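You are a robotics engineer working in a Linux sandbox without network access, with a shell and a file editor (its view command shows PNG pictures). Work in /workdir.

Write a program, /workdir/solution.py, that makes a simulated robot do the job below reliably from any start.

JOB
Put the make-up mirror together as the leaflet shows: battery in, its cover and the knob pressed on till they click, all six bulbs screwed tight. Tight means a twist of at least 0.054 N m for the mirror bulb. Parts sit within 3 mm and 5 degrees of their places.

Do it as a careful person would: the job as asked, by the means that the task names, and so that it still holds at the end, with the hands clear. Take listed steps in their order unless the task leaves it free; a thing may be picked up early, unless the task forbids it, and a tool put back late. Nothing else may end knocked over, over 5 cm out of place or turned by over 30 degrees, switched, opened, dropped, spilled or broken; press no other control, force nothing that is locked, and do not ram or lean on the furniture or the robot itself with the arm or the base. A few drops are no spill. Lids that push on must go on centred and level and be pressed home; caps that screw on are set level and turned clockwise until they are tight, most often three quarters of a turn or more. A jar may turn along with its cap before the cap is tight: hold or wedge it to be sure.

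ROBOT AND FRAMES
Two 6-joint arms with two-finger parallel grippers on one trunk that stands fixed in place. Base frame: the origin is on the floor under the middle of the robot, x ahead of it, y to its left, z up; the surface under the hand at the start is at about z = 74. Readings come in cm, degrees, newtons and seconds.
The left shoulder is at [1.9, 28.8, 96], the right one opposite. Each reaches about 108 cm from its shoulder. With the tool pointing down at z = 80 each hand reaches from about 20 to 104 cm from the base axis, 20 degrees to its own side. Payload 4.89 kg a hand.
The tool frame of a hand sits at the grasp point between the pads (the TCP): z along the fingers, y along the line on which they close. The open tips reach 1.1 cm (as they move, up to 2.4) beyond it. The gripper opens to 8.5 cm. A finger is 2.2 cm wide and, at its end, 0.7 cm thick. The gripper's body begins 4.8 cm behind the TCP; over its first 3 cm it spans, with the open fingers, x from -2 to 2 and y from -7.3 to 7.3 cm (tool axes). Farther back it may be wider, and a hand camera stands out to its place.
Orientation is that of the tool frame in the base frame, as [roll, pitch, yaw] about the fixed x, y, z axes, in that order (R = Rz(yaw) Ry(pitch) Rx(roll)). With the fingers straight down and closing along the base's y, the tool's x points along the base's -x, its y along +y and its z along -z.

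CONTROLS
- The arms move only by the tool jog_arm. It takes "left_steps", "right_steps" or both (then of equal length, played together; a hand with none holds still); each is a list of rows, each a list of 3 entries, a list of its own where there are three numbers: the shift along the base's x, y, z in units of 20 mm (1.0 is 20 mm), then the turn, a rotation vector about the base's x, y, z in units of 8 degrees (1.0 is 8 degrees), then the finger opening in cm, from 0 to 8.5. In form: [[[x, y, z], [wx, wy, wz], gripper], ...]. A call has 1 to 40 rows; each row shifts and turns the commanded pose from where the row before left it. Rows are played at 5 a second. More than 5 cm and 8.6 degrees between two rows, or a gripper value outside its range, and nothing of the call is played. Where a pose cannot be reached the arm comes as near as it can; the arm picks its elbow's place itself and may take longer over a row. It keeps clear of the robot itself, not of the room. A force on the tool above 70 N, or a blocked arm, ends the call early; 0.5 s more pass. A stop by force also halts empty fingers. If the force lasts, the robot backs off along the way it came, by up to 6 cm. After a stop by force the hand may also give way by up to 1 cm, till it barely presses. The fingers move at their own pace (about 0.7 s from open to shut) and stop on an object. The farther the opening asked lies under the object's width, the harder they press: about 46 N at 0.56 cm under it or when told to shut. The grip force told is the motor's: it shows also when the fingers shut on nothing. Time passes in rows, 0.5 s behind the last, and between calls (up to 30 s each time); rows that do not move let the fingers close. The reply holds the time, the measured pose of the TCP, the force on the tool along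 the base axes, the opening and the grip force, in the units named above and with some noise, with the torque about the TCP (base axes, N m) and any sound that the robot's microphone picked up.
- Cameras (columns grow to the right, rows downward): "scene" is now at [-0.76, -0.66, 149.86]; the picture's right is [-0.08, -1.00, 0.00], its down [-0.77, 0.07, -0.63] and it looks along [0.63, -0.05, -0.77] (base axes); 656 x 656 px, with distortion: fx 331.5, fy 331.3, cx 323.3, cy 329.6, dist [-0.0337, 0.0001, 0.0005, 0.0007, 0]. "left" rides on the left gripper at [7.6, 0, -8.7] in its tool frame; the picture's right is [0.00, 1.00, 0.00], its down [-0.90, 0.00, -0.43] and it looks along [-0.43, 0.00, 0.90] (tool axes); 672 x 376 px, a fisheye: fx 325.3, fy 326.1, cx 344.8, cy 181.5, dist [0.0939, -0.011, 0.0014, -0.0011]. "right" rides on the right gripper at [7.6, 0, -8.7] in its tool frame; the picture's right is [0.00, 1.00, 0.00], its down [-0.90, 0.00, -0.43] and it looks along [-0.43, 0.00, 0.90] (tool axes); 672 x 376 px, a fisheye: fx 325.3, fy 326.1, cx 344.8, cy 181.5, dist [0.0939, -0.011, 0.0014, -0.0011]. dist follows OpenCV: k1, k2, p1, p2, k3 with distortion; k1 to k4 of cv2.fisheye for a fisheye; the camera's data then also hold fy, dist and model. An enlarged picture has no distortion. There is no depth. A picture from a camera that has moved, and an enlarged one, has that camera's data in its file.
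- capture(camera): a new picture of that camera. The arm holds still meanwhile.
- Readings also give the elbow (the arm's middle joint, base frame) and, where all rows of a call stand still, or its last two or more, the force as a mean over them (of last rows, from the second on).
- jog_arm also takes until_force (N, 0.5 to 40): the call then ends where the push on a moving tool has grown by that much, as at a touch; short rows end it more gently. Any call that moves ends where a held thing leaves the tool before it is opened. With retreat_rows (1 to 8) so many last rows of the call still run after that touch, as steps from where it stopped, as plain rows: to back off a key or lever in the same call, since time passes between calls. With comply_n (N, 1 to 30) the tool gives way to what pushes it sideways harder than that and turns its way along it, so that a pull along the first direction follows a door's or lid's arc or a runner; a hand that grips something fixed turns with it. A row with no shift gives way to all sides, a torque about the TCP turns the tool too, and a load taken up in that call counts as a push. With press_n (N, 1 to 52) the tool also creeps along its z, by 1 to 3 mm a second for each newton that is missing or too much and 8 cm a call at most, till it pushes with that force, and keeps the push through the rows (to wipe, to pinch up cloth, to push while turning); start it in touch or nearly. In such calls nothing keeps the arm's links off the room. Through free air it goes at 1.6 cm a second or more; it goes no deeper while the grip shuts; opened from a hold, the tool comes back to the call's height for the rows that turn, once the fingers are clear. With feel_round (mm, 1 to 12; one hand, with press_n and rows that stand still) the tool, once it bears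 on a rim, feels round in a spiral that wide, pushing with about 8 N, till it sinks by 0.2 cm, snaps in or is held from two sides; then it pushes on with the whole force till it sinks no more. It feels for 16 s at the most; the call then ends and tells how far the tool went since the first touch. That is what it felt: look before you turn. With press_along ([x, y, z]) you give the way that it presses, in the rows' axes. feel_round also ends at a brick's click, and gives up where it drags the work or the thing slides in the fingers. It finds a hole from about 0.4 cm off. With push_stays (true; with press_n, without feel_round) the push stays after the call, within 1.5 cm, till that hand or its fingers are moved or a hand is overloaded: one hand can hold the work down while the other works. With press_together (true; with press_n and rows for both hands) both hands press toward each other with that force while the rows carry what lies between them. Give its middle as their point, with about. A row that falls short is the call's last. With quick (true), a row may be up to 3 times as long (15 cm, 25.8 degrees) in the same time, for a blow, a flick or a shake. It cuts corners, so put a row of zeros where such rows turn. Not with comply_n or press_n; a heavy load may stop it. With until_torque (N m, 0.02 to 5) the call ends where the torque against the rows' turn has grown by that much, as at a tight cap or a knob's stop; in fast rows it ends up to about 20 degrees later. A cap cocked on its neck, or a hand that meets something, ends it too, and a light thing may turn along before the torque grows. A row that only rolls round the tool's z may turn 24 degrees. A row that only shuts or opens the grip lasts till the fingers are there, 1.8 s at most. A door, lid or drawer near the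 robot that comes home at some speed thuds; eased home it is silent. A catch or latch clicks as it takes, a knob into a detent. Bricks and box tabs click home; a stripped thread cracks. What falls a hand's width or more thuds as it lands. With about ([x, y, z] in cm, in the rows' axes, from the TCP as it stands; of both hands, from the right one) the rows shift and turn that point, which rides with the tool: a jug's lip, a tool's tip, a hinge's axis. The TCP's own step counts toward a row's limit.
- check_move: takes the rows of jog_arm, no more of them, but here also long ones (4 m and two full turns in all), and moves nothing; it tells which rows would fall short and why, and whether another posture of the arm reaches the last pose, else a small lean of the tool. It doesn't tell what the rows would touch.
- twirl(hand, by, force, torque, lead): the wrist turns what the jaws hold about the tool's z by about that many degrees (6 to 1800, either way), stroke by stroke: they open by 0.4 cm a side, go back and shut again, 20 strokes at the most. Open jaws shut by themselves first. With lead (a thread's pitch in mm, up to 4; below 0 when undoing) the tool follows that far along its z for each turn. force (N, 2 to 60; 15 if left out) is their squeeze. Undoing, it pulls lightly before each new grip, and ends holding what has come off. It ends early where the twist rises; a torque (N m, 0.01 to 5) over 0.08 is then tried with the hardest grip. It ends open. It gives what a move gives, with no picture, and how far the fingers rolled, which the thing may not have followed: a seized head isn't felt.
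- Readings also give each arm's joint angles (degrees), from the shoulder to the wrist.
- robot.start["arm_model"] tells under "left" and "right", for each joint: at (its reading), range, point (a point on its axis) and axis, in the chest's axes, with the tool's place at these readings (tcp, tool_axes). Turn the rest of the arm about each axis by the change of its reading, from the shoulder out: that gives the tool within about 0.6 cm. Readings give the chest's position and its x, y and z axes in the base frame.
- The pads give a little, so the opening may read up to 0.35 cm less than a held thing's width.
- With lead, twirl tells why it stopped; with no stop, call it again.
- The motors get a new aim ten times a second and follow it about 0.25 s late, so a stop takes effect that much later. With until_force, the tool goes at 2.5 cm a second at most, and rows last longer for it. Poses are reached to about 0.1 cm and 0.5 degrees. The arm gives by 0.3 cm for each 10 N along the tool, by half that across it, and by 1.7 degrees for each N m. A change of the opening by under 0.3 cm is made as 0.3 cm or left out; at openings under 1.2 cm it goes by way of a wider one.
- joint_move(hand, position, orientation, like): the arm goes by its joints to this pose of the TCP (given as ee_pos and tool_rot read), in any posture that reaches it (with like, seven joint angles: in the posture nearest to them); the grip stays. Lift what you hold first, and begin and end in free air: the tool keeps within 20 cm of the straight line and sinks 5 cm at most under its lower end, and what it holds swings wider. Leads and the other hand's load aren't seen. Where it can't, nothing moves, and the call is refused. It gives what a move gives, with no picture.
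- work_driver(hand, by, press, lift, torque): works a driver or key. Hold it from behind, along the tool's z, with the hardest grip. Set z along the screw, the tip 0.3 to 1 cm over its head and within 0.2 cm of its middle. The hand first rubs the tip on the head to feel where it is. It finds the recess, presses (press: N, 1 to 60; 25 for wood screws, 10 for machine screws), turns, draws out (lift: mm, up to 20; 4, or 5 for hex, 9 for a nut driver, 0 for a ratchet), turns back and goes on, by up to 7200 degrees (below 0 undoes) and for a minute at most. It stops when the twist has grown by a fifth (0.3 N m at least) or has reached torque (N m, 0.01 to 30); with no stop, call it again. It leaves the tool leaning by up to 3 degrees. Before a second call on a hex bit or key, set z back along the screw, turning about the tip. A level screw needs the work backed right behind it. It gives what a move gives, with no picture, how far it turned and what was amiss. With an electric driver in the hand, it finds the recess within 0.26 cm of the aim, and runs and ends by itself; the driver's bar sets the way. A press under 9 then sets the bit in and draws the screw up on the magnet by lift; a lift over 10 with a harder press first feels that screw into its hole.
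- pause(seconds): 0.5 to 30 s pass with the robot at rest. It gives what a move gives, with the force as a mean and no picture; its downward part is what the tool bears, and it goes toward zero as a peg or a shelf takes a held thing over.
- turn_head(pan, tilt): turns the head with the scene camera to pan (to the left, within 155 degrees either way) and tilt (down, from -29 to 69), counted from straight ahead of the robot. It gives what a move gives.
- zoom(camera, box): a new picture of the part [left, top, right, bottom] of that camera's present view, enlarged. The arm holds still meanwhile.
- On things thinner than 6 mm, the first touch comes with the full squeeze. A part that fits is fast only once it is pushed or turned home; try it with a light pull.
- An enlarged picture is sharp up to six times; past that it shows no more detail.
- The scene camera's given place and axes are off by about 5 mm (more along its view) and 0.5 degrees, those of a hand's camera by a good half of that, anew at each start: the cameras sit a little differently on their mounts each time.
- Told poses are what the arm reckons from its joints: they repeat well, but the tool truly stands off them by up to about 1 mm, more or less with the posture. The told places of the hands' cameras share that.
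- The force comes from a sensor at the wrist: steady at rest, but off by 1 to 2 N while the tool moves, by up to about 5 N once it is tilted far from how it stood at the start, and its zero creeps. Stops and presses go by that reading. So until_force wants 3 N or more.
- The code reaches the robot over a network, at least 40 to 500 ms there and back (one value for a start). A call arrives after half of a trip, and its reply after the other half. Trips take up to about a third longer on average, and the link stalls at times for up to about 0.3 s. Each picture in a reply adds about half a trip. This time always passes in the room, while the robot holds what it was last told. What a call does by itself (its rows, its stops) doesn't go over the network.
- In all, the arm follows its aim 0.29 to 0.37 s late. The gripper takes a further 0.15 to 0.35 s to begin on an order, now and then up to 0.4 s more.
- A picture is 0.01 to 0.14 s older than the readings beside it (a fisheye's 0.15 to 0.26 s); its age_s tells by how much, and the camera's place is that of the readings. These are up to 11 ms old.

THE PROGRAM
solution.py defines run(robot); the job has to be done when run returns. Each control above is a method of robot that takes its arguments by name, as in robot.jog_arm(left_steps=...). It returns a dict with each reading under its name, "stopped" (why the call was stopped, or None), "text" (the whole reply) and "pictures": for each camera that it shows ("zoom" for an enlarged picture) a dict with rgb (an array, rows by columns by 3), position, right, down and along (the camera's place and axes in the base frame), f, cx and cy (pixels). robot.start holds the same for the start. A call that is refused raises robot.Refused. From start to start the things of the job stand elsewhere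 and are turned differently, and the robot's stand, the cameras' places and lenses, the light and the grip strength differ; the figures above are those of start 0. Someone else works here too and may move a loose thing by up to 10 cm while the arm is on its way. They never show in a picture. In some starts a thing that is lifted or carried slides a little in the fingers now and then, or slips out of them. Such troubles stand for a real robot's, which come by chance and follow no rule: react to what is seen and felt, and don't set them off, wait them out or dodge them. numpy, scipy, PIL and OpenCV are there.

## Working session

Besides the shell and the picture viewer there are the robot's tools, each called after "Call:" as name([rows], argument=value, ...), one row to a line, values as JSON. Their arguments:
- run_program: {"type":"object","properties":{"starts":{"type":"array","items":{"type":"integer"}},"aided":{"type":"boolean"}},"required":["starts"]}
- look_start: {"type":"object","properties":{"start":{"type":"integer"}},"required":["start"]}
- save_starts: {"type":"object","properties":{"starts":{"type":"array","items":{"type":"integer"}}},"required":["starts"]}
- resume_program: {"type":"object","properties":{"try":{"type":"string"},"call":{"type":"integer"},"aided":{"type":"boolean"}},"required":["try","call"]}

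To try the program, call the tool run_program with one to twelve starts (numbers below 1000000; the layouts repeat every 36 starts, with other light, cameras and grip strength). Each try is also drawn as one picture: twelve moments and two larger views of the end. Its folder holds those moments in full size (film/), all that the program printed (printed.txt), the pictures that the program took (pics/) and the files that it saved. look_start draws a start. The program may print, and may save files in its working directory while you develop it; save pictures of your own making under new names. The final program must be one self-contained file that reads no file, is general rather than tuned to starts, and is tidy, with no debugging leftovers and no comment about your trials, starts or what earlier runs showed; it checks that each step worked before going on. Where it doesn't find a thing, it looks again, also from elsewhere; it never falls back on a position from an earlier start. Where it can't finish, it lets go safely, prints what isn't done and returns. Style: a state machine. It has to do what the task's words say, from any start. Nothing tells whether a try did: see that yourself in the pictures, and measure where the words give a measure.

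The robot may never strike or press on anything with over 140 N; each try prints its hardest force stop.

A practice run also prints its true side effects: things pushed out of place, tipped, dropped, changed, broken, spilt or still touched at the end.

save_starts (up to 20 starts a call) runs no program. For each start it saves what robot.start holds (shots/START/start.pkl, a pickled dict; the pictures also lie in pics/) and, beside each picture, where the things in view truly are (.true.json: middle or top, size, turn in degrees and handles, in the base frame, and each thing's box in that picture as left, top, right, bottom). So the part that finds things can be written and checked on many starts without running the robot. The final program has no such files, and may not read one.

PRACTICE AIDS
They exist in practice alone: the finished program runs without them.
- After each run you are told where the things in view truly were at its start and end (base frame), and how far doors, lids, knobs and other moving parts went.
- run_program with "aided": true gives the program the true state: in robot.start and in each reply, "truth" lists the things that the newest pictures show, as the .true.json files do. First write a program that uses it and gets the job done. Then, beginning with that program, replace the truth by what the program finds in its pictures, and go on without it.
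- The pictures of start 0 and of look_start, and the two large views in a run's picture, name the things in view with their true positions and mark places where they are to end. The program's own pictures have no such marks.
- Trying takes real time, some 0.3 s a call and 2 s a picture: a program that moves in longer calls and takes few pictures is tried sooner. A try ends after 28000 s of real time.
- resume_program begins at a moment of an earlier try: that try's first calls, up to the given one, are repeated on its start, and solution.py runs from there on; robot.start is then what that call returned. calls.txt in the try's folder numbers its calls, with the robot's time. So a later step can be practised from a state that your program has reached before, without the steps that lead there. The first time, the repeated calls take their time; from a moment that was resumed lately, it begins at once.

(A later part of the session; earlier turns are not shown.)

Call:
run_program(starts=[14,47,38,16,18,42,53,85,39,45,37,51], aided=true)

```text
start 14: the program ran to its end; ended at 1695 s after 607 calls; force stops 0; side effects: none; picture: runs/023_start14/film.png
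truly, at the start (base frame, cm): mirror battery middle [38.1, 48.7, 75.8], turned 138.0 degrees; mirror frame middle [45.0, 82.5, 78.7], turned -90.0 degrees; battery cover middle [33.0, 34.4, 76.0], turned 14.0 degrees; dimmer knob middle [37.8, 64.0, 75.6], turned -84.0 degrees; mirror bulb middle [33.7, 57.4, 76.5], turned 118.0 degrees; mirror bulb middle [52.9, 30.2, 76.5], turned 114.0 degrees; mirror bulb middle [40.5, 22.1, 75.7], turned -114.0 degrees; mirror bulb middle [53.0, 39.2, 76.5], turned 67.0 degrees; mirror bulb middle [49.9, 20.3, 75.5], turned -79.0 degrees; mirror bulb middle [72.0, 25.2, 75.7], turned 153.0 degrees; mirror foot middle [49.5, 58.0, 77.4], turned -90.0 degrees; mirror parts board middle [45.5, 59.0, 76.0], turned -90.0 degrees; mirror leaflet middle [75.4, 61.1, 87.3], turned -93.0 degrees
truly, at the end (base frame, cm): mirror frame middle [56.3, 57.8, 91.4], turned -90.0 degrees; battery cover middle [50.7, 61.9, 77.7], turned 91.0 degrees; dimmer knob middle [50.8, 51.9, 77.5], turned -110.0 degrees; mirror bulb middle [52.8, 65.4, 102.6], turned -88.0 degrees; mirror bulb middle [53.2, 65.4, 87.0], turned 86.0 degrees; mirror bulb middle [52.7, 50.2, 87.0], turned -90.0 degrees; mirror bulb middle [52.9, 50.2, 102.6], turned 90.0 degrees; mirror bulb middle [53.0, 65.4, 94.8], turned -84.0 degrees; mirror bulb middle [53.1, 50.2, 94.8], turned -89.0 degrees
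stand_bulbs: the bulb lies differently from what was planned for
raise_frame: the left hand was stopped on its way: a pose was out of reach
Not done: bulb 2

start 47: the program ran to its end; ended at 1720 s after 629 calls; force stops 0; side effects: none; picture: runs/023_start47/film.png
truly, at the start (base frame, cm): mirror battery middle [35.5, 55.6, 75.8], turned -134.0 degrees; mirror frame middle [50.0, 77.5, 78.7], turned -90.0 degrees; battery cover middle [38.3, 17.2, 75.9], turned -28.0 degrees; dimmer knob middle [43.6, 52.4, 75.6], turned -132.0 degrees; mirror bulb middle [46.8, 36.6, 76.5], turned 14.0 degrees; mirror bulb middle [46.6, 19.7, 76.5], turned -92.0 degrees; mirror bulb middle [56.5, 22.4, 76.5], turned 141.0 degrees; mirror bulb middle [65.0, 47.7, 76.5], turned -39.0 degrees; mirror bulb middle [56.0, 28.3, 76.5], turned -72.0 degrees; mirror bulb middle [44.0, 27.0, 76.5], turned -108.0 degrees; mirror foot middle [54.5, 53.0, 77.4], turned -90.0 degrees; mirror parts board middle [50.5, 54.0, 76.0], turned -90.0 degrees; mirror leaflet middle [80.6, 54.0, 87.3], turned -88.0 degrees
truly, at the end (base frame, cm): mirror frame middle [61.4, 52.9, 91.4], turned -90.0 degrees; battery cover middle [55.7, 57.0, 77.7], turned 90.0 degrees; dimmer knob middle [55.7, 47.0, 77.5], turned -142.0 degrees; mirror bulb middle [58.2, 60.5, 94.8], turned -86.0 degrees; mirror bulb middle [58.4, 45.3, 87.0], turned 83.0 degrees; mirror bulb middle [58.2, 45.3, 94.8], turned 88.0 degrees; mirror bulb middle [58.1, 45.3, 102.6], turned 90.0 degrees; mirror bulb middle [58.3, 60.5, 87.0], turned -87.0 degrees; mirror bulb middle [58.0, 60.5, 102.6], turned -101.0 degrees
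press_cover: the cover is not where it was
screw_bulbs: the left hand was stopped on its way: a pose was out of reach
The mirror is put together.

start 38: the program ran to its end; ended at 1770 s after 660 calls; force stops 0; side effects: none; picture: runs/023_start38/film.png
truly, at the start (base frame, cm): mirror battery middle [31.9, 1.5, 75.8], turned -114.0 degrees; mirror frame middle [45.0, 37.5, 78.7], turned -90.0 degrees; battery cover middle [40.5, -13.5, 76.0], turned -105.0 degrees; dimmer knob middle [32.7, 10.8, 75.6], turned -179.0 degrees; mirror bulb middle [33.1, -10.0, 76.5], turned -108.0 degrees; mirror bulb middle [36.9, -21.5, 76.5], turned 30.0 degrees; mirror bulb middle [52.9, -12.0, 76.5], turned -7.0 degrees; mirror bulb middle [60.7, 4.2, 76.5], turned -62.0 degrees; mirror bulb middle [58.8, -12.0, 76.5], turned 113.0 degrees; mirror bulb middle [60.0, -20.5, 76.5], turned -106.0 degrees; mirror leaflet middle [75.8, 13.5, 87.3], turned -91.0 degrees; mirror foot middle [49.5, 13.0, 77.4], turned -90.0 degrees; mirror parts board middle [45.5, 14.0, 76.0], turned -90.0 degrees
truly, at the end (base frame, cm): mirror frame middle [52.1, 13.1, 91.4], turned -90.0 degrees; battery cover middle [46.6, 17.0, 77.7], turned -90.0 degrees; dimmer knob middle [46.6, 7.0, 77.5], turned -170.0 degrees; mirror bulb middle [49.1, 5.5, 87.0], turned 114.0 degrees; mirror bulb middle [48.9, 20.7, 94.8], turned 89.0 degrees; mirror bulb middle [48.7, 20.6, 102.6], turned -91.0 degrees; mirror bulb middle [64.4, 0.8, 75.5], turned 14.0 degrees; mirror bulb middle [49.1, 20.7, 87.0], turned 91.0 degrees; mirror bulb middle [48.9, 5.5, 94.8], turned -90.0 degrees
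stand_bulbs: the bulb is not where it was
screw_bulbs: the bulb cannot be reached
screw_bulbs: the bulb cannot be reached
Not done: bulb 6

start 16: the program ran to its end; ended at 1701 s after 584 calls; force stops 0; side effects: none; picture: runs/023_start16/film.png
truly, at the start (base frame, cm): mirror battery middle [75.2, 22.0, 75.8], turned 131.0 degrees; mirror frame middle [93.7, 23.0, 78.7], turned -135.0 degrees; battery cover middle [70.8, -27.0, 75.7], turned 32.0 degrees; dimmer knob middle [59.7, -4.7, 75.6], turned 106.0 degrees; mirror bulb middle [56.5, -0.7, 76.5], turned 19.0 degrees; mirror bulb middle [49.9, -4.5, 76.5], turned -163.0 degrees; mirror bulb middle [53.6, -22.3, 75.7], turned -41.0 degrees; mirror bulb middle [76.9, -19.8, 75.8], turned -32.0 degrees; mirror bulb middle [66.3, -21.5, 76.5], turned 29.0 degrees; mirror bulb middle [51.1, -10.5, 76.5], turned 119.0 degrees; mirror parts board middle [77.4, 6.0, 76.0], turned -135.0 degrees; mirror leaflet middle [98.6, -15.2, 87.3], turned -135.0 degrees; mirror foot middle [79.6, 2.5, 77.4], turned -135.0 degrees
truly, at the end (base frame, cm): mirror frame middle [81.4, 0.6, 91.4], turned -135.0 degrees; battery cover middle [80.3, 7.3, 77.7], turned -135.0 degrees; dimmer knob middle [73.2, 0.3, 77.5], turned 110.0 degrees; mirror bulb middle [73.6, -2.4, 102.6], turned 45.0 degrees; mirror bulb middle [73.7, -2.5, 94.8], turned -137.0 degrees; mirror bulb middle [73.9, -2.7, 87.0], turned 37.0 degrees; mirror bulb middle [84.5, 8.2, 94.8], turned 49.0 degrees; mirror bulb middle [84.6, 8.1, 87.0], turned 38.0 degrees; mirror bulb middle [84.3, 8.4, 102.6], turned -134.0 degrees
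The mirror is put together.

start 18: the program ran to its end; ended at 1723 s after 630 calls; force stops 0; side effects: none; picture: runs/023_start18/film.png
truly, at the start (base frame, cm): mirror battery middle [72.8, 20.5, 75.8], turned 150.0 degrees; mirror frame middle [97.2, 33.6, 78.7], turned -135.0 degrees; battery cover middle [56.4, 0.9, 76.0], turned -139.0 degrees; dimmer knob middle [73.9, 28.5, 75.6], turned 7.0 degrees; mirror bulb middle [64.4, 13.3, 76.5], turned -82.0 degrees; mirror bulb middle [62.8, -15.1, 76.5], turned 102.0 degrees; mirror bulb middle [62.2, -4.0, 76.5], turned 82.0 degrees; mirror bulb middle [92.5, 7.2, 76.5], turned 81.0 degrees; mirror bulb middle [57.6, -8.5, 76.5], turned 27.0 degrees; mirror bulb middle [70.6, -18.3, 75.7], turned 82.0 degrees; mirror parts board middle [81.0, 16.6, 76.0], turned -135.0 degrees; mirror foot middle [83.1, 13.1, 77.4], turned -135.0 degrees
truly, at the end (base frame, cm): mirror frame middle [85.0, 11.3, 91.4], turned -135.0 degrees; battery cover middle [83.9, 18.0, 77.7], turned -135.0 degrees; dimmer knob middle [76.8, 10.9, 77.5], turned -8.0 degrees; mirror bulb middle [77.5, 8.0, 87.0], turned -124.0 degrees; mirror bulb middle [88.2, 18.8, 87.0], turned -135.0 degrees; mirror bulb middle [77.4, 8.2, 94.8], turned -137.0 degrees; mirror bulb middle [87.9, 19.1, 102.6], turned -135.0 degrees; mirror bulb middle [77.2, 8.3, 102.6], turned 47.0 degrees; mirror bulb middle [88.1, 18.9, 94.8], turned 49.0 degrees
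stand_bulbs: the bulb is not where it was
The mirror is put together.

start 42: the program ran to its end; ended at 1851 s after 699 calls; force stops 0; side effects: none; picture: runs/023_start42/film.png
truly, at the start (base frame, cm): mirror battery middle [32.5, 4.6, 75.8], turned -80.0 degrees; mirror frame middle [40.0, 42.5, 78.7], turned -90.0 degrees; battery cover middle [26.4, -8.4, 76.0], turned -177.0 degrees; dimmer knob middle [29.9, 36.4, 75.6], turned -20.0 degrees; mirror bulb middle [26.7, 10.0, 76.5], turned 62.0 degrees; mirror bulb middle [48.6, -5.8, 76.5], turned -7.0 degrees; mirror bulb middle [39.8, -6.0, 76.5], turned 27.0 degrees; mirror bulb middle [53.5, 3.5, 76.5], turned -13.0 degrees; mirror bulb middle [30.7, -25.9, 75.7], turned 46.0 degrees; mirror bulb middle [58.2, -17.0, 75.7], turned 56.0 degrees; mirror leaflet middle [68.6, 13.4, 87.3], turned -88.0 degrees; mirror foot middle [44.5, 18.0, 77.4], turned -90.0 degrees; mirror parts board middle [40.5, 19.0, 76.0], turned -90.0 degrees
truly, at the end (base frame, cm): mirror frame middle [50.6, 16.0, 91.4], turned -89.0 degrees; battery cover middle [45.0, 19.9, 77.7], turned -89.0 degrees; dimmer knob middle [45.1, 9.9, 77.5], turned -47.0 degrees; mirror bulb middle [47.5, 8.4, 94.8], turned 91.0 degrees; mirror bulb middle [47.1, 23.6, 102.6], turned 112.0 degrees; mirror bulb middle [47.5, 23.6, 87.0], turned -57.0 degrees; mirror bulb middle [47.3, 8.4, 102.6], turned 91.0 degrees; mirror bulb middle [47.3, 23.6, 94.8], turned 92.0 degrees; mirror bulb middle [47.7, 8.4, 87.0], turned -83.0 degrees
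stand_bulbs: the bulb is not where it was
stand_bulbs: the bulb lies differently from what was planned for
stand_bulbs: the bulb lies differently from what was planned for
The mirror is put together.

start 53: the program ran to its end; ended at 1974 s after 647 calls; force stops 0; side effects: none; picture: runs/023_start53/film.png
truly, at the start (base frame, cm): mirror battery middle [31.4, 10.0, 75.8], turned -106.0 degrees; mirror frame middle [40.0, 42.5, 78.7], turned -90.0 degrees; battery cover middle [35.2, -7.4, 76.0], turned -159.0 degrees; dimmer knob middle [28.1, 17.6, 75.6], turned -147.0 degrees; mirror bulb middle [41.0, 5.0, 76.5], turned 27.0 degrees; mirror bulb middle [58.9, -7.2, 75.7], turned 45.0 degrees; mirror bulb middle [36.2, -18.9, 75.7], turned -130.0 degrees; mirror bulb middle [54.6, 0.4, 76.5], turned 163.0 degrees; mirror bulb middle [48.9, -19.0, 75.5], turned -66.0 degrees; mirror bulb middle [29.0, -28.3, 75.5], turned 120.0 degrees; mirror leaflet middle [69.2, 28.1, 87.3], turned -87.0 degrees; mirror foot middle [44.5, 18.0, 77.4], turned -90.0 degrees; mirror parts board middle [40.5, 19.0, 76.0], turned -90.0 degrees
truly, at the end (base frame, cm): mirror frame middle [50.7, 16.0, 91.4], turned -90.0 degrees; battery cover middle [45.1, 20.0, 77.7], turned -90.0 degrees; dimmer knob middle [45.1, 10.0, 77.5], turned -136.0 degrees; mirror bulb middle [47.6, 23.6, 87.0], turned -86.0 degrees; mirror bulb middle [47.7, 8.4, 87.0], turned 95.0 degrees; mirror bulb middle [47.4, 23.6, 94.8], turned 90.0 degrees; mirror bulb middle [47.3, 8.4, 102.6], turned 94.0 degrees; mirror bulb middle [47.2, 23.6, 102.6], turned 90.0 degrees; mirror bulb middle [47.5, 8.4, 94.8], turned 94.0 degrees
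The mirror is put together.

start 85: the program ran to its end; ended at 1715 s after 594 calls; force stops 0; side effects: none; picture: runs/023_start85/film.png
truly, at the start (base frame, cm): mirror battery middle [38.4, 42.4, 75.8], turned -18.0 degrees; mirror frame middle [45.0, 82.5, 78.7], turned -90.0 degrees; battery cover middle [33.0, 34.2, 76.0], turned -15.0 degrees; dimmer knob middle [29.7, 63.2, 75.6], turned -103.0 degrees; mirror bulb middle [36.8, 55.7, 76.5], turned -39.0 degrees; mirror bulb middle [38.1, 23.5, 76.5], turned 27.0 degrees; mirror bulb middle [63.4, 29.2, 75.7], turned 163.0 degrees; mirror bulb middle [62.5, 36.3, 75.7], turned -24.0 degrees; mirror bulb middle [59.3, 19.3, 75.5], turned -91.0 degrees; mirror bulb middle [48.2, 11.2, 75.5], turned 179.0 degrees; mirror foot middle [49.5, 58.0, 77.4], turned -90.0 degrees; mirror parts board middle [45.5, 59.0, 76.0], turned -90.0 degrees; mirror leaflet middle [74.9, 68.8, 87.3], turned -90.0 degrees
truly, at the end (base frame, cm): mirror frame middle [56.3, 58.5, 91.4], turned -79.0 degrees; battery cover middle [50.0, 61.5, 77.7], turned 100.0 degrees; dimmer knob middle [51.8, 51.6, 77.5], turned -122.0 degrees; mirror bulb middle [51.6, 65.4, 102.6], turned 96.0 degrees; mirror bulb middle [51.9, 65.4, 87.0], turned -79.0 degrees; mirror bulb middle [54.5, 50.4, 94.8], turned -78.0 degrees; mirror bulb middle [54.4, 50.4, 102.6], turned -78.0 degrees; mirror bulb middle [54.7, 50.5, 87.0], turned -78.0 degrees; mirror bulb middle [51.8, 65.4, 94.8], turned -79.0 degrees
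The mirror is put together.

start 39: the program ran to its end; ended at 1858 s after 616 calls; force stops 0; side effects: none; picture: runs/023_start39/film.png
truly, at the start (base frame, cm): mirror battery middle [70.9, 25.9, 75.8], turned 101.0 degrees; mirror frame middle [97.2, 40.6, 78.7], turned -135.0 degrees; battery cover middle [74.6, -22.8, 75.2], turned 129.0 degrees; dimmer knob middle [77.9, 30.8, 75.6], turned 89.0 degrees; mirror bulb middle [67.9, 12.5, 76.6], turned 153.0 degrees; mirror bulb middle [84.8, -13.8, 75.7], turned -42.0 degrees; mirror bulb middle [56.5, -4.0, 75.7], turned 171.0 degrees; mirror bulb middle [96.1, 19.7, 76.5], turned 80.0 degrees; mirror bulb middle [56.9, 12.4, 76.5], turned 32.0 degrees; mirror bulb middle [55.1, 3.3, 76.5], turned 140.0 degrees; mirror parts board middle [81.0, 23.7, 76.0], turned -135.0 degrees; mirror foot middle [83.1, 20.1, 77.4], turned -135.0 degrees
truly, at the end (base frame, cm): mirror frame middle [85.0, 18.4, 91.4], turned -135.0 degrees; battery cover middle [83.9, 25.1, 77.7], turned -135.0 degrees; dimmer knob middle [76.8, 18.1, 77.5], turned 88.0 degrees; mirror bulb middle [77.2, 15.4, 102.6], turned 46.0 degrees; mirror bulb middle [88.2, 25.9, 87.0], turned -135.0 degrees; mirror bulb middle [77.5, 15.2, 87.0], turned 41.0 degrees; mirror bulb middle [77.4, 15.3, 94.8], turned -146.0 degrees; mirror bulb middle [88.1, 26.1, 94.8], turned -136.0 degrees; mirror bulb middle [88.0, 26.2, 102.6], turned -130.0 degrees
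press_knob: the knob is no longer held
The mirror is put together.

start 45: the program ran to its end; ended at 1922 s after 647 calls; force stops 0; side effects: none; picture: runs/023_start45/film.png
truly, at the start (base frame, cm): mirror battery middle [39.1, 19.9, 75.8], turned 152.0 degrees; mirror frame middle [50.0, 42.5, 78.7], turned -90.0 degrees; battery cover middle [69.1, -17.0, 75.7], turned -47.0 degrees; dimmer knob middle [45.4, -1.9, 75.6], turned -100.0 degrees; mirror bulb middle [46.1, 3.5, 76.5], turned -41.0 degrees; mirror bulb middle [49.9, -17.9, 75.7], turned 7.0 degrees; mirror bulb middle [56.4, -19.4, 75.7], turned 95.0 degrees; mirror bulb middle [64.3, 27.0, 76.5], turned -106.0 degrees; mirror bulb middle [74.9, -12.0, 75.7], turned 138.0 degrees; mirror bulb middle [36.7, -23.0, 75.7], turned 32.0 degrees; mirror foot middle [54.5, 18.0, 77.4], turned -90.0 degrees; mirror parts board middle [50.5, 19.0, 76.0], turned -90.0 degrees; mirror leaflet middle [79.5, 23.4, 87.3], turned -90.0 degrees
truly, at the end (base frame, cm): mirror frame middle [57.1, 17.9, 91.4], turned -90.0 degrees; battery cover middle [51.5, 21.9, 77.7], turned -90.0 degrees; dimmer knob middle [51.6, 11.9, 77.5], turned -90.0 degrees; mirror bulb middle [53.8, 25.5, 94.8], turned -90.0 degrees; mirror bulb middle [53.6, 25.5, 102.6], turned -90.0 degrees; mirror bulb middle [53.9, 10.3, 94.8], turned -91.0 degrees; mirror bulb middle [54.1, 25.5, 87.0], turned 86.0 degrees; mirror bulb middle [53.7, 10.3, 102.6], turned 91.0 degrees; mirror bulb middle [54.1, 10.3, 87.0], turned -91.0 degrees
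raise_frame: the left hand was stopped on its way: stopped in row 5 (left hand): the held 
recover: the frame is no longer held
The mirror is put together.

start 37: the program ran to its end; ended at 2004 s after 637 calls; force stops 0; side effects: none; picture: runs/023_start37/film.png
truly, at the start (base frame, cm): mirror battery middle [84.8, 27.1, 75.8], turned -138.0 degrees; mirror frame middle [104.3, 33.6, 78.7], turned -135.0 degrees; battery cover middle [57.6, 5.6, 76.0], turned 140.0 degrees; dimmer knob middle [79.8, 21.4, 75.6], turned 164.0 degrees; mirror bulb middle [75.5, 8.2, 76.5], turned 101.0 degrees; mirror bulb middle [69.9, -1.9, 76.5], turned 23.0 degrees; mirror bulb middle [65.8, -4.6, 76.5], turned -54.0 degrees; mirror bulb middle [86.5, -6.5, 76.5], turned -89.0 degrees; mirror bulb middle [59.6, -11.3, 75.7], turned -82.0 degrees; mirror bulb middle [73.1, -16.3, 76.5], turned 143.0 degrees
truly, at the end (base frame, cm): mirror frame middle [91.7, 11.2, 91.4], turned -135.0 degrees; battery cover middle [90.6, 17.9, 77.7], turned -134.0 degrees; dimmer knob middle [83.6, 10.8, 77.5], turned 153.0 degrees; mirror bulb middle [84.0, 8.2, 102.6], turned 45.0 degrees; mirror bulb middle [94.9, 18.7, 87.0], turned -133.0 degrees; mirror bulb middle [84.3, 7.9, 87.0], turned -133.0 degrees; mirror bulb middle [94.6, 19.0, 102.6], turned -137.0 degrees; mirror bulb middle [84.1, 8.0, 94.8], turned 42.0 degrees; mirror bulb middle [94.8, 18.9, 94.8], turned 47.0 degrees
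screw_bulbs: the left hand was stopped on its way: a pose was out of reach
screw_bulbs: the left hand was stopped on its way: a pose was out of reach
The mirror is put together.

start 51: the program ran to its end; ended at 1943 s after 696 calls; force stops 0; side effects: none; picture: runs/023_start51/film.png
truly, at the start (base frame, cm): mirror battery middle [79.8, 27.0, 75.8], turned 54.0 degrees; mirror frame middle [104.3, 33.6, 78.7], turned -135.0 degrees; battery cover middle [73.3, -22.9, 75.2], turned -33.0 degrees; dimmer knob middle [84.4, 21.3, 75.6], turned 85.0 degrees; mirror bulb middle [85.3, 31.6, 76.5], turned 65.0 degrees; mirror bulb middle [52.7, -9.5, 75.5], turned -14.0 degrees; mirror bulb middle [61.6, -23.0, 75.7], turned -129.0 degrees; mirror bulb middle [88.5, -6.9, 75.7], turned -115.0 degrees; mirror bulb middle [72.4, -9.2, 76.5], turned -153.0 degrees; mirror bulb middle [63.2, -11.9, 75.7], turned 130.0 degrees
truly, at the end (base frame, cm): mirror frame middle [92.1, 11.3, 91.4], turned -135.0 degrees; battery cover middle [91.0, 18.0, 77.7], turned 45.0 degrees; dimmer knob middle [83.9, 10.9, 77.5], turned 70.0 degrees; mirror bulb middle [95.3, 18.8, 87.0], turned -99.0 degrees; mirror bulb middle [95.2, 19.0, 94.8], turned -135.0 degrees; mirror bulb middle [84.5, 8.2, 94.8], turned -136.0 degrees; mirror bulb middle [84.3, 8.3, 102.6], turned 101.0 degrees; mirror bulb middle [84.6, 8.0, 87.0], turned 49.0 degrees; mirror bulb middle [95.0, 19.1, 102.6], turned -142.0 degrees
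press_cover: the cover is not where it was
stand_bulbs: the bulb lies differently from what was planned for
stand_bulbs: the bulb lies differently from what was planned for
The mirror is put together.
```

```bash
cd /workdir; grep -h "" /dev/null; for r in runs/023_*; do echo "== $r"; grep -E "SETBACK|stopped" $r/notes.txt | grep -v "it sank and\|feeling\|felt" | cut -c1-210 | head -9; done
```

```text
== runs/023_start14
405 c175 SETBACK stand_bulbs the bulb lies differently from what was planned for
646 c275 stopped None ["left hand out of reach, approached as far as the arm can: row 40 (row 40: the arm can't take that pose from this posture; short by 0.5 cm and 3.0 degrees)"]
646 c275 SETBACK raise_frame the left hand was stopped on its way: a pose was out of reach
== runs/023_start16
== runs/023_start18
534 c242 SETBACK stand_bulbs the bulb is not where it was
== runs/023_start37
938 c329 stopped None ["left hand out of reach, approached as far as the arm can: row 38 (row 38: the arm can't take that pose from this posture; short by 0.5 cm and 4.0 degrees)"]
938 c329 SETBACK screw_bulbs the left hand was stopped on its way: a pose was out of reach
992 c351 stopped None ["left hand out of reach, approached as far as the arm can: row 27 (row 27: the arm can't take that pose from this posture; short by 0.3 cm and 2.0 degrees)"]
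992 c351 SETBACK screw_bulbs the left hand was stopped on its way: a pose was out of reach
== runs/023_start38
461 c201 SETBACK stand_bulbs the bulb is not where it was
618 c263 stopped stopped in row 2 (right hand): the arm was blocked (forearm on something outside); the commanded pose is now the measured one []
1676 c603 SETBACK screw_bulbs the bulb cannot be reached
1689 c607 SETBACK screw_bulbs the bulb cannot be reached
1693 c610 SETBACK screw_bulbs the bulb cannot be reached
1698 c613 SETBACK screw_bulbs the bulb cannot be reached
1702 c616 SETBACK screw_bulbs the bulb cannot be reached
1706 c619 SETBACK screw_bulbs the bulb cannot be reached
1710 c622 SETBACK screw_bulbs the bulb cannot be reached
== runs/023_start39
192 c84 SETBACK press_knob the knob is no longer held
== runs/023_start42
380 c174 SETBACK stand_bulbs the bulb is not where it was
430 c200 SETBACK stand_bulbs the bulb lies differently from what was planned for
440 c203 SETBACK stand_bulbs the bulb lies differently from what was planned for
== runs/023_start45
621 c252 stopped stopped in row 5 (left hand): the held thing left the tool; the commanded pose is now the measured one []
621 c252 SETBACK raise_frame the left hand was stopped on its way: stopped in row 5 (left hand): the held thing left the tool; the commanded pose is now the measured one
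621 c252 SETBACK recover the frame is no longer held
== runs/023_start47
111 c51 SETBACK press_cover the cover is not where it was
1175 c462 stopped None ["left hand out of reach, approached as far as the arm can: row 11 (row 11: the arm can't take that pose from this posture; short by 0.4 cm and 2.0 degrees)"]
1175 c462 SETBACK screw_bulbs the left hand was stopped on its way: a pose was out of reach
== runs/023_start51
133 c62 SETBACK press_cover the cover is not where it was
385 c171 SETBACK stand_bulbs the bulb lies differently from what was planned for
537 c229 SETBACK stand_bulbs the bulb lies differently from what was planned for
== runs/023_start53
== runs/023_start85
```

```bash
cd /workdir && awk '/c2[5-9][0-9] |c3[0-9][0-9] /' runs/023_start14/notes.txt | grep -v "^[0-9]* c[0-9]*  |" | cut -c1-200 | head -60
```

```text
592 c252 gripped foot 3.08 37.80 [-6.00 -1.80 0.40]
594 c254 held foot 0.42 0.43 [-0.01 0.01 -0.02 0.02 -0.03 0.11] [0.01 0.01 -0.05 -0.00 -0.14 0.03] |foo err [0.05 -0.06 0.01] tilt 1/0 |foo err [0.06 -0.04 0.05] tilt 1/0 #63
597 c256 held foot 0.41 0.37 [0.01 0.03 0.01 -0.04 0.01 0.02] [0.18 0.01 -0.09 0.02 0.57 -0.13] |foo err [0.06 0.01 0.01] tilt 0/0 |foo err [0.05 0.17 0.12] tilt 0/0 #64
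599 c258 above [-0.90 -0.60 -14.50] |foo err [0.09 0.07 -0.00] tilt 0/0
602 c259 lowered 0.07 [-1.20 -0.80 -14.20] [] |foo err [0.03 0.00 0.08] tilt 0/0
607 c261 let go [-1.00 -0.30 0.30] [] |foo err [-0.02 -0.01 -0.00] tilt 0/0
614 c264 find again foot 0.80 |foo err [0.07 -0.07 -0.00] tilt 0/0 #65
614 c264 take frame left 2.28 0.00 1.00 -20.00 seat
625 c268 again frame 0.81 [0.05 0.05 0.00 0.00 0.00 0.03] |fra err [0.04 0.02 -0.00] tilt 0/0 #66
633 c272 gripped frame 3.98 38.40 [-3.60 -0.60 -0.20]
636 c274 held frame 0.08 0.75 [-0.20 0.03 -0.02 -0.01 0.06 0.08] [0.53 0.02 1.81 0.01 -0.13 0.02] |fra err [-0.15 -0.01 1.93] tilt 1/0 |fra err [0.06 -0.01 -0.02] tilt 1/0 #67
646 c275 stopped None ["left hand out of reach, approached as far as the arm can: row 40 (row 40: the arm can't take that pose from this posture; short by 0.5 cm and 3.0 degrees)"]
646 c275 SETBACK raise_frame the left hand was stopped on its way: a pose was out of reach
657 c278 held frame 0.76 0.76 [0.06 0.00 0.04 0.00 -0.13 -0.06] [0.06 0.00 0.06 -0.00 -0.19 -0.05] |fra err [0.07 -0.00 0.01] tilt 0/0 |fra err [0.07 -0.00 -0.01] tilt 0/0 #68
663 c282 above [-0.60 -1.30 -4.00] |fra err [0.10 0.01 0.02] tilt 0/0
668 c283 lowered 0.01 [0.30 -0.80 -3.20] [] |fra err [0.08 0.02 0.04] tilt 0/0
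673 c285 let go [-1.20 -1.50 -0.30] [] |fra err [0.06 -0.11 -0.00] tilt 0/0
679 c288 find again foot 0.84 |foo err [0.02 -0.02 -0.00] tilt 0/0 #69
679 c288 take frame left 2.06 0.00 1.00 -20.00 seat
687 c292 again frame 0.80 [-0.05 0.06 0.00 0.00 0.00 0.00] |fra err [0.01 -0.05 -0.00] tilt 0/0 #70
694 c295 gripped frame 3.98 37.70 [-1.80 -2.40 -0.50]
697 c297 held frame 0.78 0.78 [0.01 0.04 -0.05 -0.01 0.16 0.08] [0.03 0.04 -0.07 -0.01 0.15 0.08] |fra err [0.01 -0.05 0.00] tilt 1/0 |fra err [0.03 -0.05 0.02] tilt 1/0 #71
709 c300 held frame 0.80 0.81 [-0.09 -0.01 -0.04 -0.00 0.11 -0.06] [-0.07 -0.01 -0.05 -0.01 -0.04 -0.06] |fra err [-0.07 -0.02 -0.04] tilt 90/90 |fra err [-0.08 -0.02 -0.02] tilt 90/90 #72
715 c304 above [3.20 -0.20 -1.90] |fra err [-0.06 0.01 0.04] tilt 90/89
718 c305 lowered 2.70 [1.40 1.00 -2.70] [] |fra err [-0.09 0.03 -0.00] tilt 90/89
727 c306 stopped stopped in row 2 (left hand): it sank and bears again, or is held from two sides; the commanded pose is now the measured one []
727 c306 felt -0.28 [-0.12 -0.06 -0.28 0.35 -0.71 0.35] [3.20 0.30 -3.50] [] |fra err [-0.13 -0.02 0.01] tilt 90/90
733 c309 let go [2.90 0.60 1.10] [] |fra err [-0.10 -0.04 -0.00] tilt 90/89
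733 c310 placed frame 0.80 0.05 [0.12 0.05 -0.05 -0.06 0.10 0.27] |fra err [0.02 0.01 -0.05] tilt 90/89 #73
733 c310 take bulb left 0.00 0.00 1.00 -20.00 ('ring', 2)
749 c315 again bulb 0.84 [0.02 -0.01 0.00 0.07 -0.14 0.00] |bul err [0.03 -0.11 -0.02] tilt 0/0 #74
757 c319 gripped bulb 3.31 17.40 [-1.40 0.70 1.30]
760 c320 stroke 0 -1.00 285.00 330.00
774 c324 held bulb 0.63 0.63 [0.04 0.04 -0.02 0.35 0.23 0.17] [0.05 0.04 -0.03 0.33 0.14 0.14] |bul err [-0.04 -0.02 0.03] tilt 90/89 |bul err [-0.05 -0.02 0.03] tilt 90/89 #75
774 c324 socket 0 0.68 [0.12 0.06 -0.01 -0.09 -0.20 0.00] |fra err [0.01 0.03 0.01] tilt 90/90 #76
783 c329 in 0.48 0.54 False 2.42 |bul err [-0.02 0.01 0.03] tilt 90/89 |fra err [0.01 0.03 0.01] tilt 90/90
792 c331 turned 0.79 None 1.95 [] |bul err [-0.01 0.01 -0.07] tilt 89/90 |fra err [-0.19 0.03 0.01] tilt 89/90
795 c333 pull 0.71 -0.54
797 c335 pull 0.61 1.84
810 c341 socket 0 0.71 [-0.09 -0.00 -0.04 -0.04 0.01 0.57] |fra err [0.00 0.05 -0.03] tilt 90/90 #78
919 c365 twirled 0 [120, 120, 120, 120, 120, (39, 'the twist at t'), (0, 'the twist at t')] 1.08 [] |bul err [0.01 -0.01 -0.06] tilt 90/90 |fra err [0.00 0.05 -0.03] tilt 90/90
923 c368 placed bulb 0.78 0.09 [-0.08 0.03 0.03 -0.02 0.51 -0.72] |bul err [-0.07 0.00 -0.03] tilt 90/89 #80
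923 c368 take bulb left 0.00 0.00 1.00 -20.00 ('ring', 3)
937 c372 again bulb 0.86 [0.12 -0.04 0.00 0.12 -0.07 -0.00] |bul err [0.10 -0.08 -0.02] tilt 0/0 #81
945 c376 gripped bulb 3.35 17.20 [-0.60 0.50 0.80]
947 c377 stroke 2 -1.00 315.00 330.00
961 c381 held bulb 0.62 0.56 [0.00 0.02 -0.02 -0.28 0.19 0.17] [0.08 0.01 -0.12 2.20 -4.63 -0.10] |bul err [-0.06 0.08 -0.02] tilt 90/90 |bul err [-0.15 0.06 -0.07] tilt 90/90 #82
961 c381 socket 2 0.72 [0.07 0.04 0.03 0.09 0.06 -0.72] |fra err [-0.03 0.07 -0.01] tilt 90/90 #83
972 c388 in 0.33 0.60 True -0.78 |bul err [-0.02 0.04 0.05] tilt 91/90 |fra err [0.07 -0.03 -0.01] tilt 91/90
981 c390 turned 0.68 None -0.76 [] |bul err [-0.07 0.07 -0.02] tilt 90/90 |fra err [-0.03 -0.03 -0.01] tilt 90/90
984 c392 pull 0.57 2.22
989 c395 take bulb left 0.00 0.00 1.00 -20.00 ('ring', 5)
999 c398 again bulb 0.84 [-0.04 -0.12 0.00 0.03 -0.12 -0.00] |bul err [0.03 -0.04 -0.02] tilt 0/0 #85
```

```bash
cd /workdir && awk '/ c(19[89]|2[0-8][0-9]) /' runs/023_start38/notes.txt | cut -c1-200 | head -60
```

```text
461 c201 again bulb 0.11 [0.67 0.55 0.40 1.64 -2.88 4.57] |bul err [-2.91 3.81 1.14] tilt 69/89 #45
461 c201 SETBACK stand_bulbs the bulb is not where it was
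467 c204 survey [8.68 12.08] #46
467 c205 recognise bulb 0.70 [64.51 1.62 75.87]@170 |bul err [-0.03 0.03 0.03] tilt 69/67 #47
467 c205 take bulb right 6.99 4.68 1.00 -20.00 None
481 c209 again bulb 0.72 [0.18 0.08 -0.06 0.21 -2.63 -0.05] |bul err [-0.03 0.07 0.01] tilt 90/89 #48
489 c212 gripped bulb 3.39 18.10 [0.20 -0.60 0.30]
494 c215 held bulb 0.54 0.54 [-0.06 0.08 0.02 -0.05 1.89 0.05] [-0.06 0.08 0.03 0.01 2.40 0.06] |bul err [0.04 0.13 -0.05] tilt 90/87 |bul err [0.04 0.13 -0.06] tilt 90/87 #49
500 c219 above [-0.60 0.00 0.50] |bul err [0.10 0.10 -0.01] tilt 92/89
503 c220 lowered -0.05 [-0.60 0.40 1.30] [] |bul err [0.10 0.08 -0.05] tilt 92/90
508 c222 let go [-0.70 -0.30 0.50] [] |bul err [0.02 0.03 0.00] tilt 90/89
508 c222 take bulb left 0.80 0.05 1.00 -20.00 ('ring', 5)
525 c227 again bulb 0.67 [-0.23 -0.03 0.01 3.51 2.48 -1.08] |bul err [-0.22 -0.02 -0.03] tilt 90/87 #50
533 c230 gripped bulb 3.35 19.00 [1.30 2.50 0.50]
540 c233 held bulb 0.53 0.53 [0.09 -0.01 0.04 0.15 1.11 0.01] [0.09 -0.01 0.05 0.16 1.21 0.01] |bul err [-0.01 0.00 0.02] tilt 2/1 |bul err [-0.01 -0.00 0.02] tilt 2/1 #51
540 c233 base board 0.64 [-0.19 -0.01 0.00 0.00 0.00 0.18] #52
546 c237 above [-1.20 -1.70 -0.80] |bul err [-0.02 0.00 0.05] tilt 1/0
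550 c238 lowered 0.05 [-1.30 -1.50 0.10] [] |bul err [0.04 0.02 0.03] tilt 1/0
554 c240 let go [-1.60 -1.60 -1.10] [] |bul err [-0.06 0.03 -0.02] tilt 0/0
554 c241 placed bulb 0.61 0.09 [0.03 -0.05 0.06 -0.51 1.07 -0.01] |bul err [-0.05 -0.03 0.04] tilt 0/1 #53
568 c244 find again foot 0.78 |foo err [-0.08 0.02 -0.00] tilt 0/0 #54
568 c244 take frame right 2.16 0.25 1.00 -20.00 seat
584 c248 again frame 0.87 [0.11 -0.11 0.00 0.00 0.00 0.03] |fra err [0.07 -0.05 -0.00] tilt 0/0 #55
594 c253 gripped frame 3.98 39.60 [-0.40 -0.30 0.10]
596 c255 held frame 0.79 0.79 [-0.02 -0.03 -0.01 -0.04 0.03 0.02] [-0.01 -0.03 -0.02 -0.04 -0.03 -0.00] |fra err [0.03 -0.07 0.07] tilt 0/0 |fra err [0.05 -0.06 0.07] tilt 0/0 #56
605 c257 held frame 0.78 0.79 [0.03 0.01 0.04 -0.01 -0.13 0.05] [0.02 0.01 0.05 -0.01 -0.12 0.06] |fra err [0.02 -0.08 0.03] tilt 90/90 |fra err [0.03 -0.08 0.01] tilt 90/90 #57
611 c261 above [-0.10 -0.70 -2.90] |fra err [0.04 -0.04 0.04] tilt 90/90
614 c262 lowered 2.81 [0.40 -0.10 -2.90] [] |fra err [0.06 -0.08 0.01] tilt 90/89
618 c263 stopped stopped in row 2 (right hand): the arm was blocked (forearm on something outside); the commanded pose is now the measured one []
618 c263 felt 0.14 [0.07 0.06 0.14 -0.15 -0.65 0.19] [-3.80 -1.30 -1.20] [] |fra err [-0.02 -0.01 0.04] tilt 91/90
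624 c266 let go [0.80 -0.40 0.60] [] |fra err [0.10 0.06 -0.00] tilt 90/89
624 c267 placed frame 0.75 0.00 [0.18 0.05 0.00 -0.27 0.30 0.16] |fra err [0.26 -0.01 0.00] tilt 90/89 #58
624 c267 take bulb left 1.40 1.40 1.00 -20.00 ('ring', 5)
644 c272 again bulb 0.77 [-0.11 0.05 0.01 0.07 0.09 -0.00] |bul err [-0.18 0.08 -0.01] tilt 0/0 #59
653 c276 gripped bulb 3.31 18.10 [0.20 -0.10 1.00]
655 c277 stroke 0 -1.00 135.00 255.00
664 c280 held bulb 0.58 0.12 [0.05 -0.01 -0.05 0.53 0.22 -0.11] [-0.24 0.00 1.28 0.01 -13.83 0.01] |bul err [-0.05 -0.09 -0.02] tilt 90/89 |bul err [1.21 -0.69 0.25] tilt 90/95 #60
664 c280 socket 0 0.69 [0.02 -0.14 -0.07 0.03 -0.36 0.03] |fra err [-0.00 -0.08 -0.06] tilt 90/90 #61
664 c280  |fra err [-0.00 -0.08 -0.06] tilt 90/90 #62
676 c287 in 0.30 0.53 True 1.04 |bul err [-0.14 -0.05 -0.05] tilt 90/90 |fra err [-0.00 -0.08 -0.06] tilt 90/90
685 c289 turned 0.58 None 0.02 [] |bul err [-0.06 -0.04 0.02] tilt 90/90 |fra err [-0.00 -0.08 -0.06] tilt 90/90
```

```bash
cd /workdir; ls; ls dev dev/src; wc -l dev/src/*.py; ls runs | tail -30
```

```text
__pycache__
dev
pics
runs
sheet0.png
sheet12.png
sheet18.png
sheet6.png
shots
solution.py
start0
t1.py
t2.py
t3.py
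t4.py
v1.png
v2.png
dev:
base0.py
build.sh
cal.pkl
collect.py
e1.py
e2.py
e3.py
e4.py
ed.py
ev.sh
kin0.py
lay.py
layouts.pkl
lib.py
note.py
pp.sh
rect.py
resume.py
sh.py
shapefit.py
sheet.py
show.py
show2.py
src
src_v1
src_v2
src_v3
t_a.py
t_b.py
t_b6.py
t_b7.py
t_c.py
t_d.py
t_e.py
t_f.py
t_f1.py
t_f2.py
t_f3.py
t_g.py
t_kin.py
t_l.py
t_mc.py
t_p2.py
t_plan.py
t_r.py
t_u.py
t_v1.py
t_v2.py
t_v3.py
t_v4.py
t_v5.py
t_v6.py
t_v7.py
t_w.py
t_w2.py
truthscene.py
x0.py
x1.py
x2.py
x3.py

dev/src:
a_geom.py
b_kit.py
c_plan.py
d_see.py
da_find.py
e_arms.py
f_work.py
g_job.py
   353 dev/src/a_geom.py
   154 dev/src/b_kit.py
   248 dev/src/c_plan.py
   351 dev/src/d_see.py
   175 dev/src/da_find.py
   123 dev/src/e_arms.py
   552 dev/src/f_work.py
   205 dev/src/g_job.py
  2161 total
018_start6
018_start8
019_start2
020_start10
020_start12
020_start14
020_start15
020_start38
020_start41
020_start44
020_start47
020_start49
020_start55
020_start7
020_start9
021_start0
021_start1
022_start15
023_start14
023_start16
023_start18
023_start37
023_start38
023_start39
023_start42
023_start45
023_start47
023_start51
023_start53
023_start85
```

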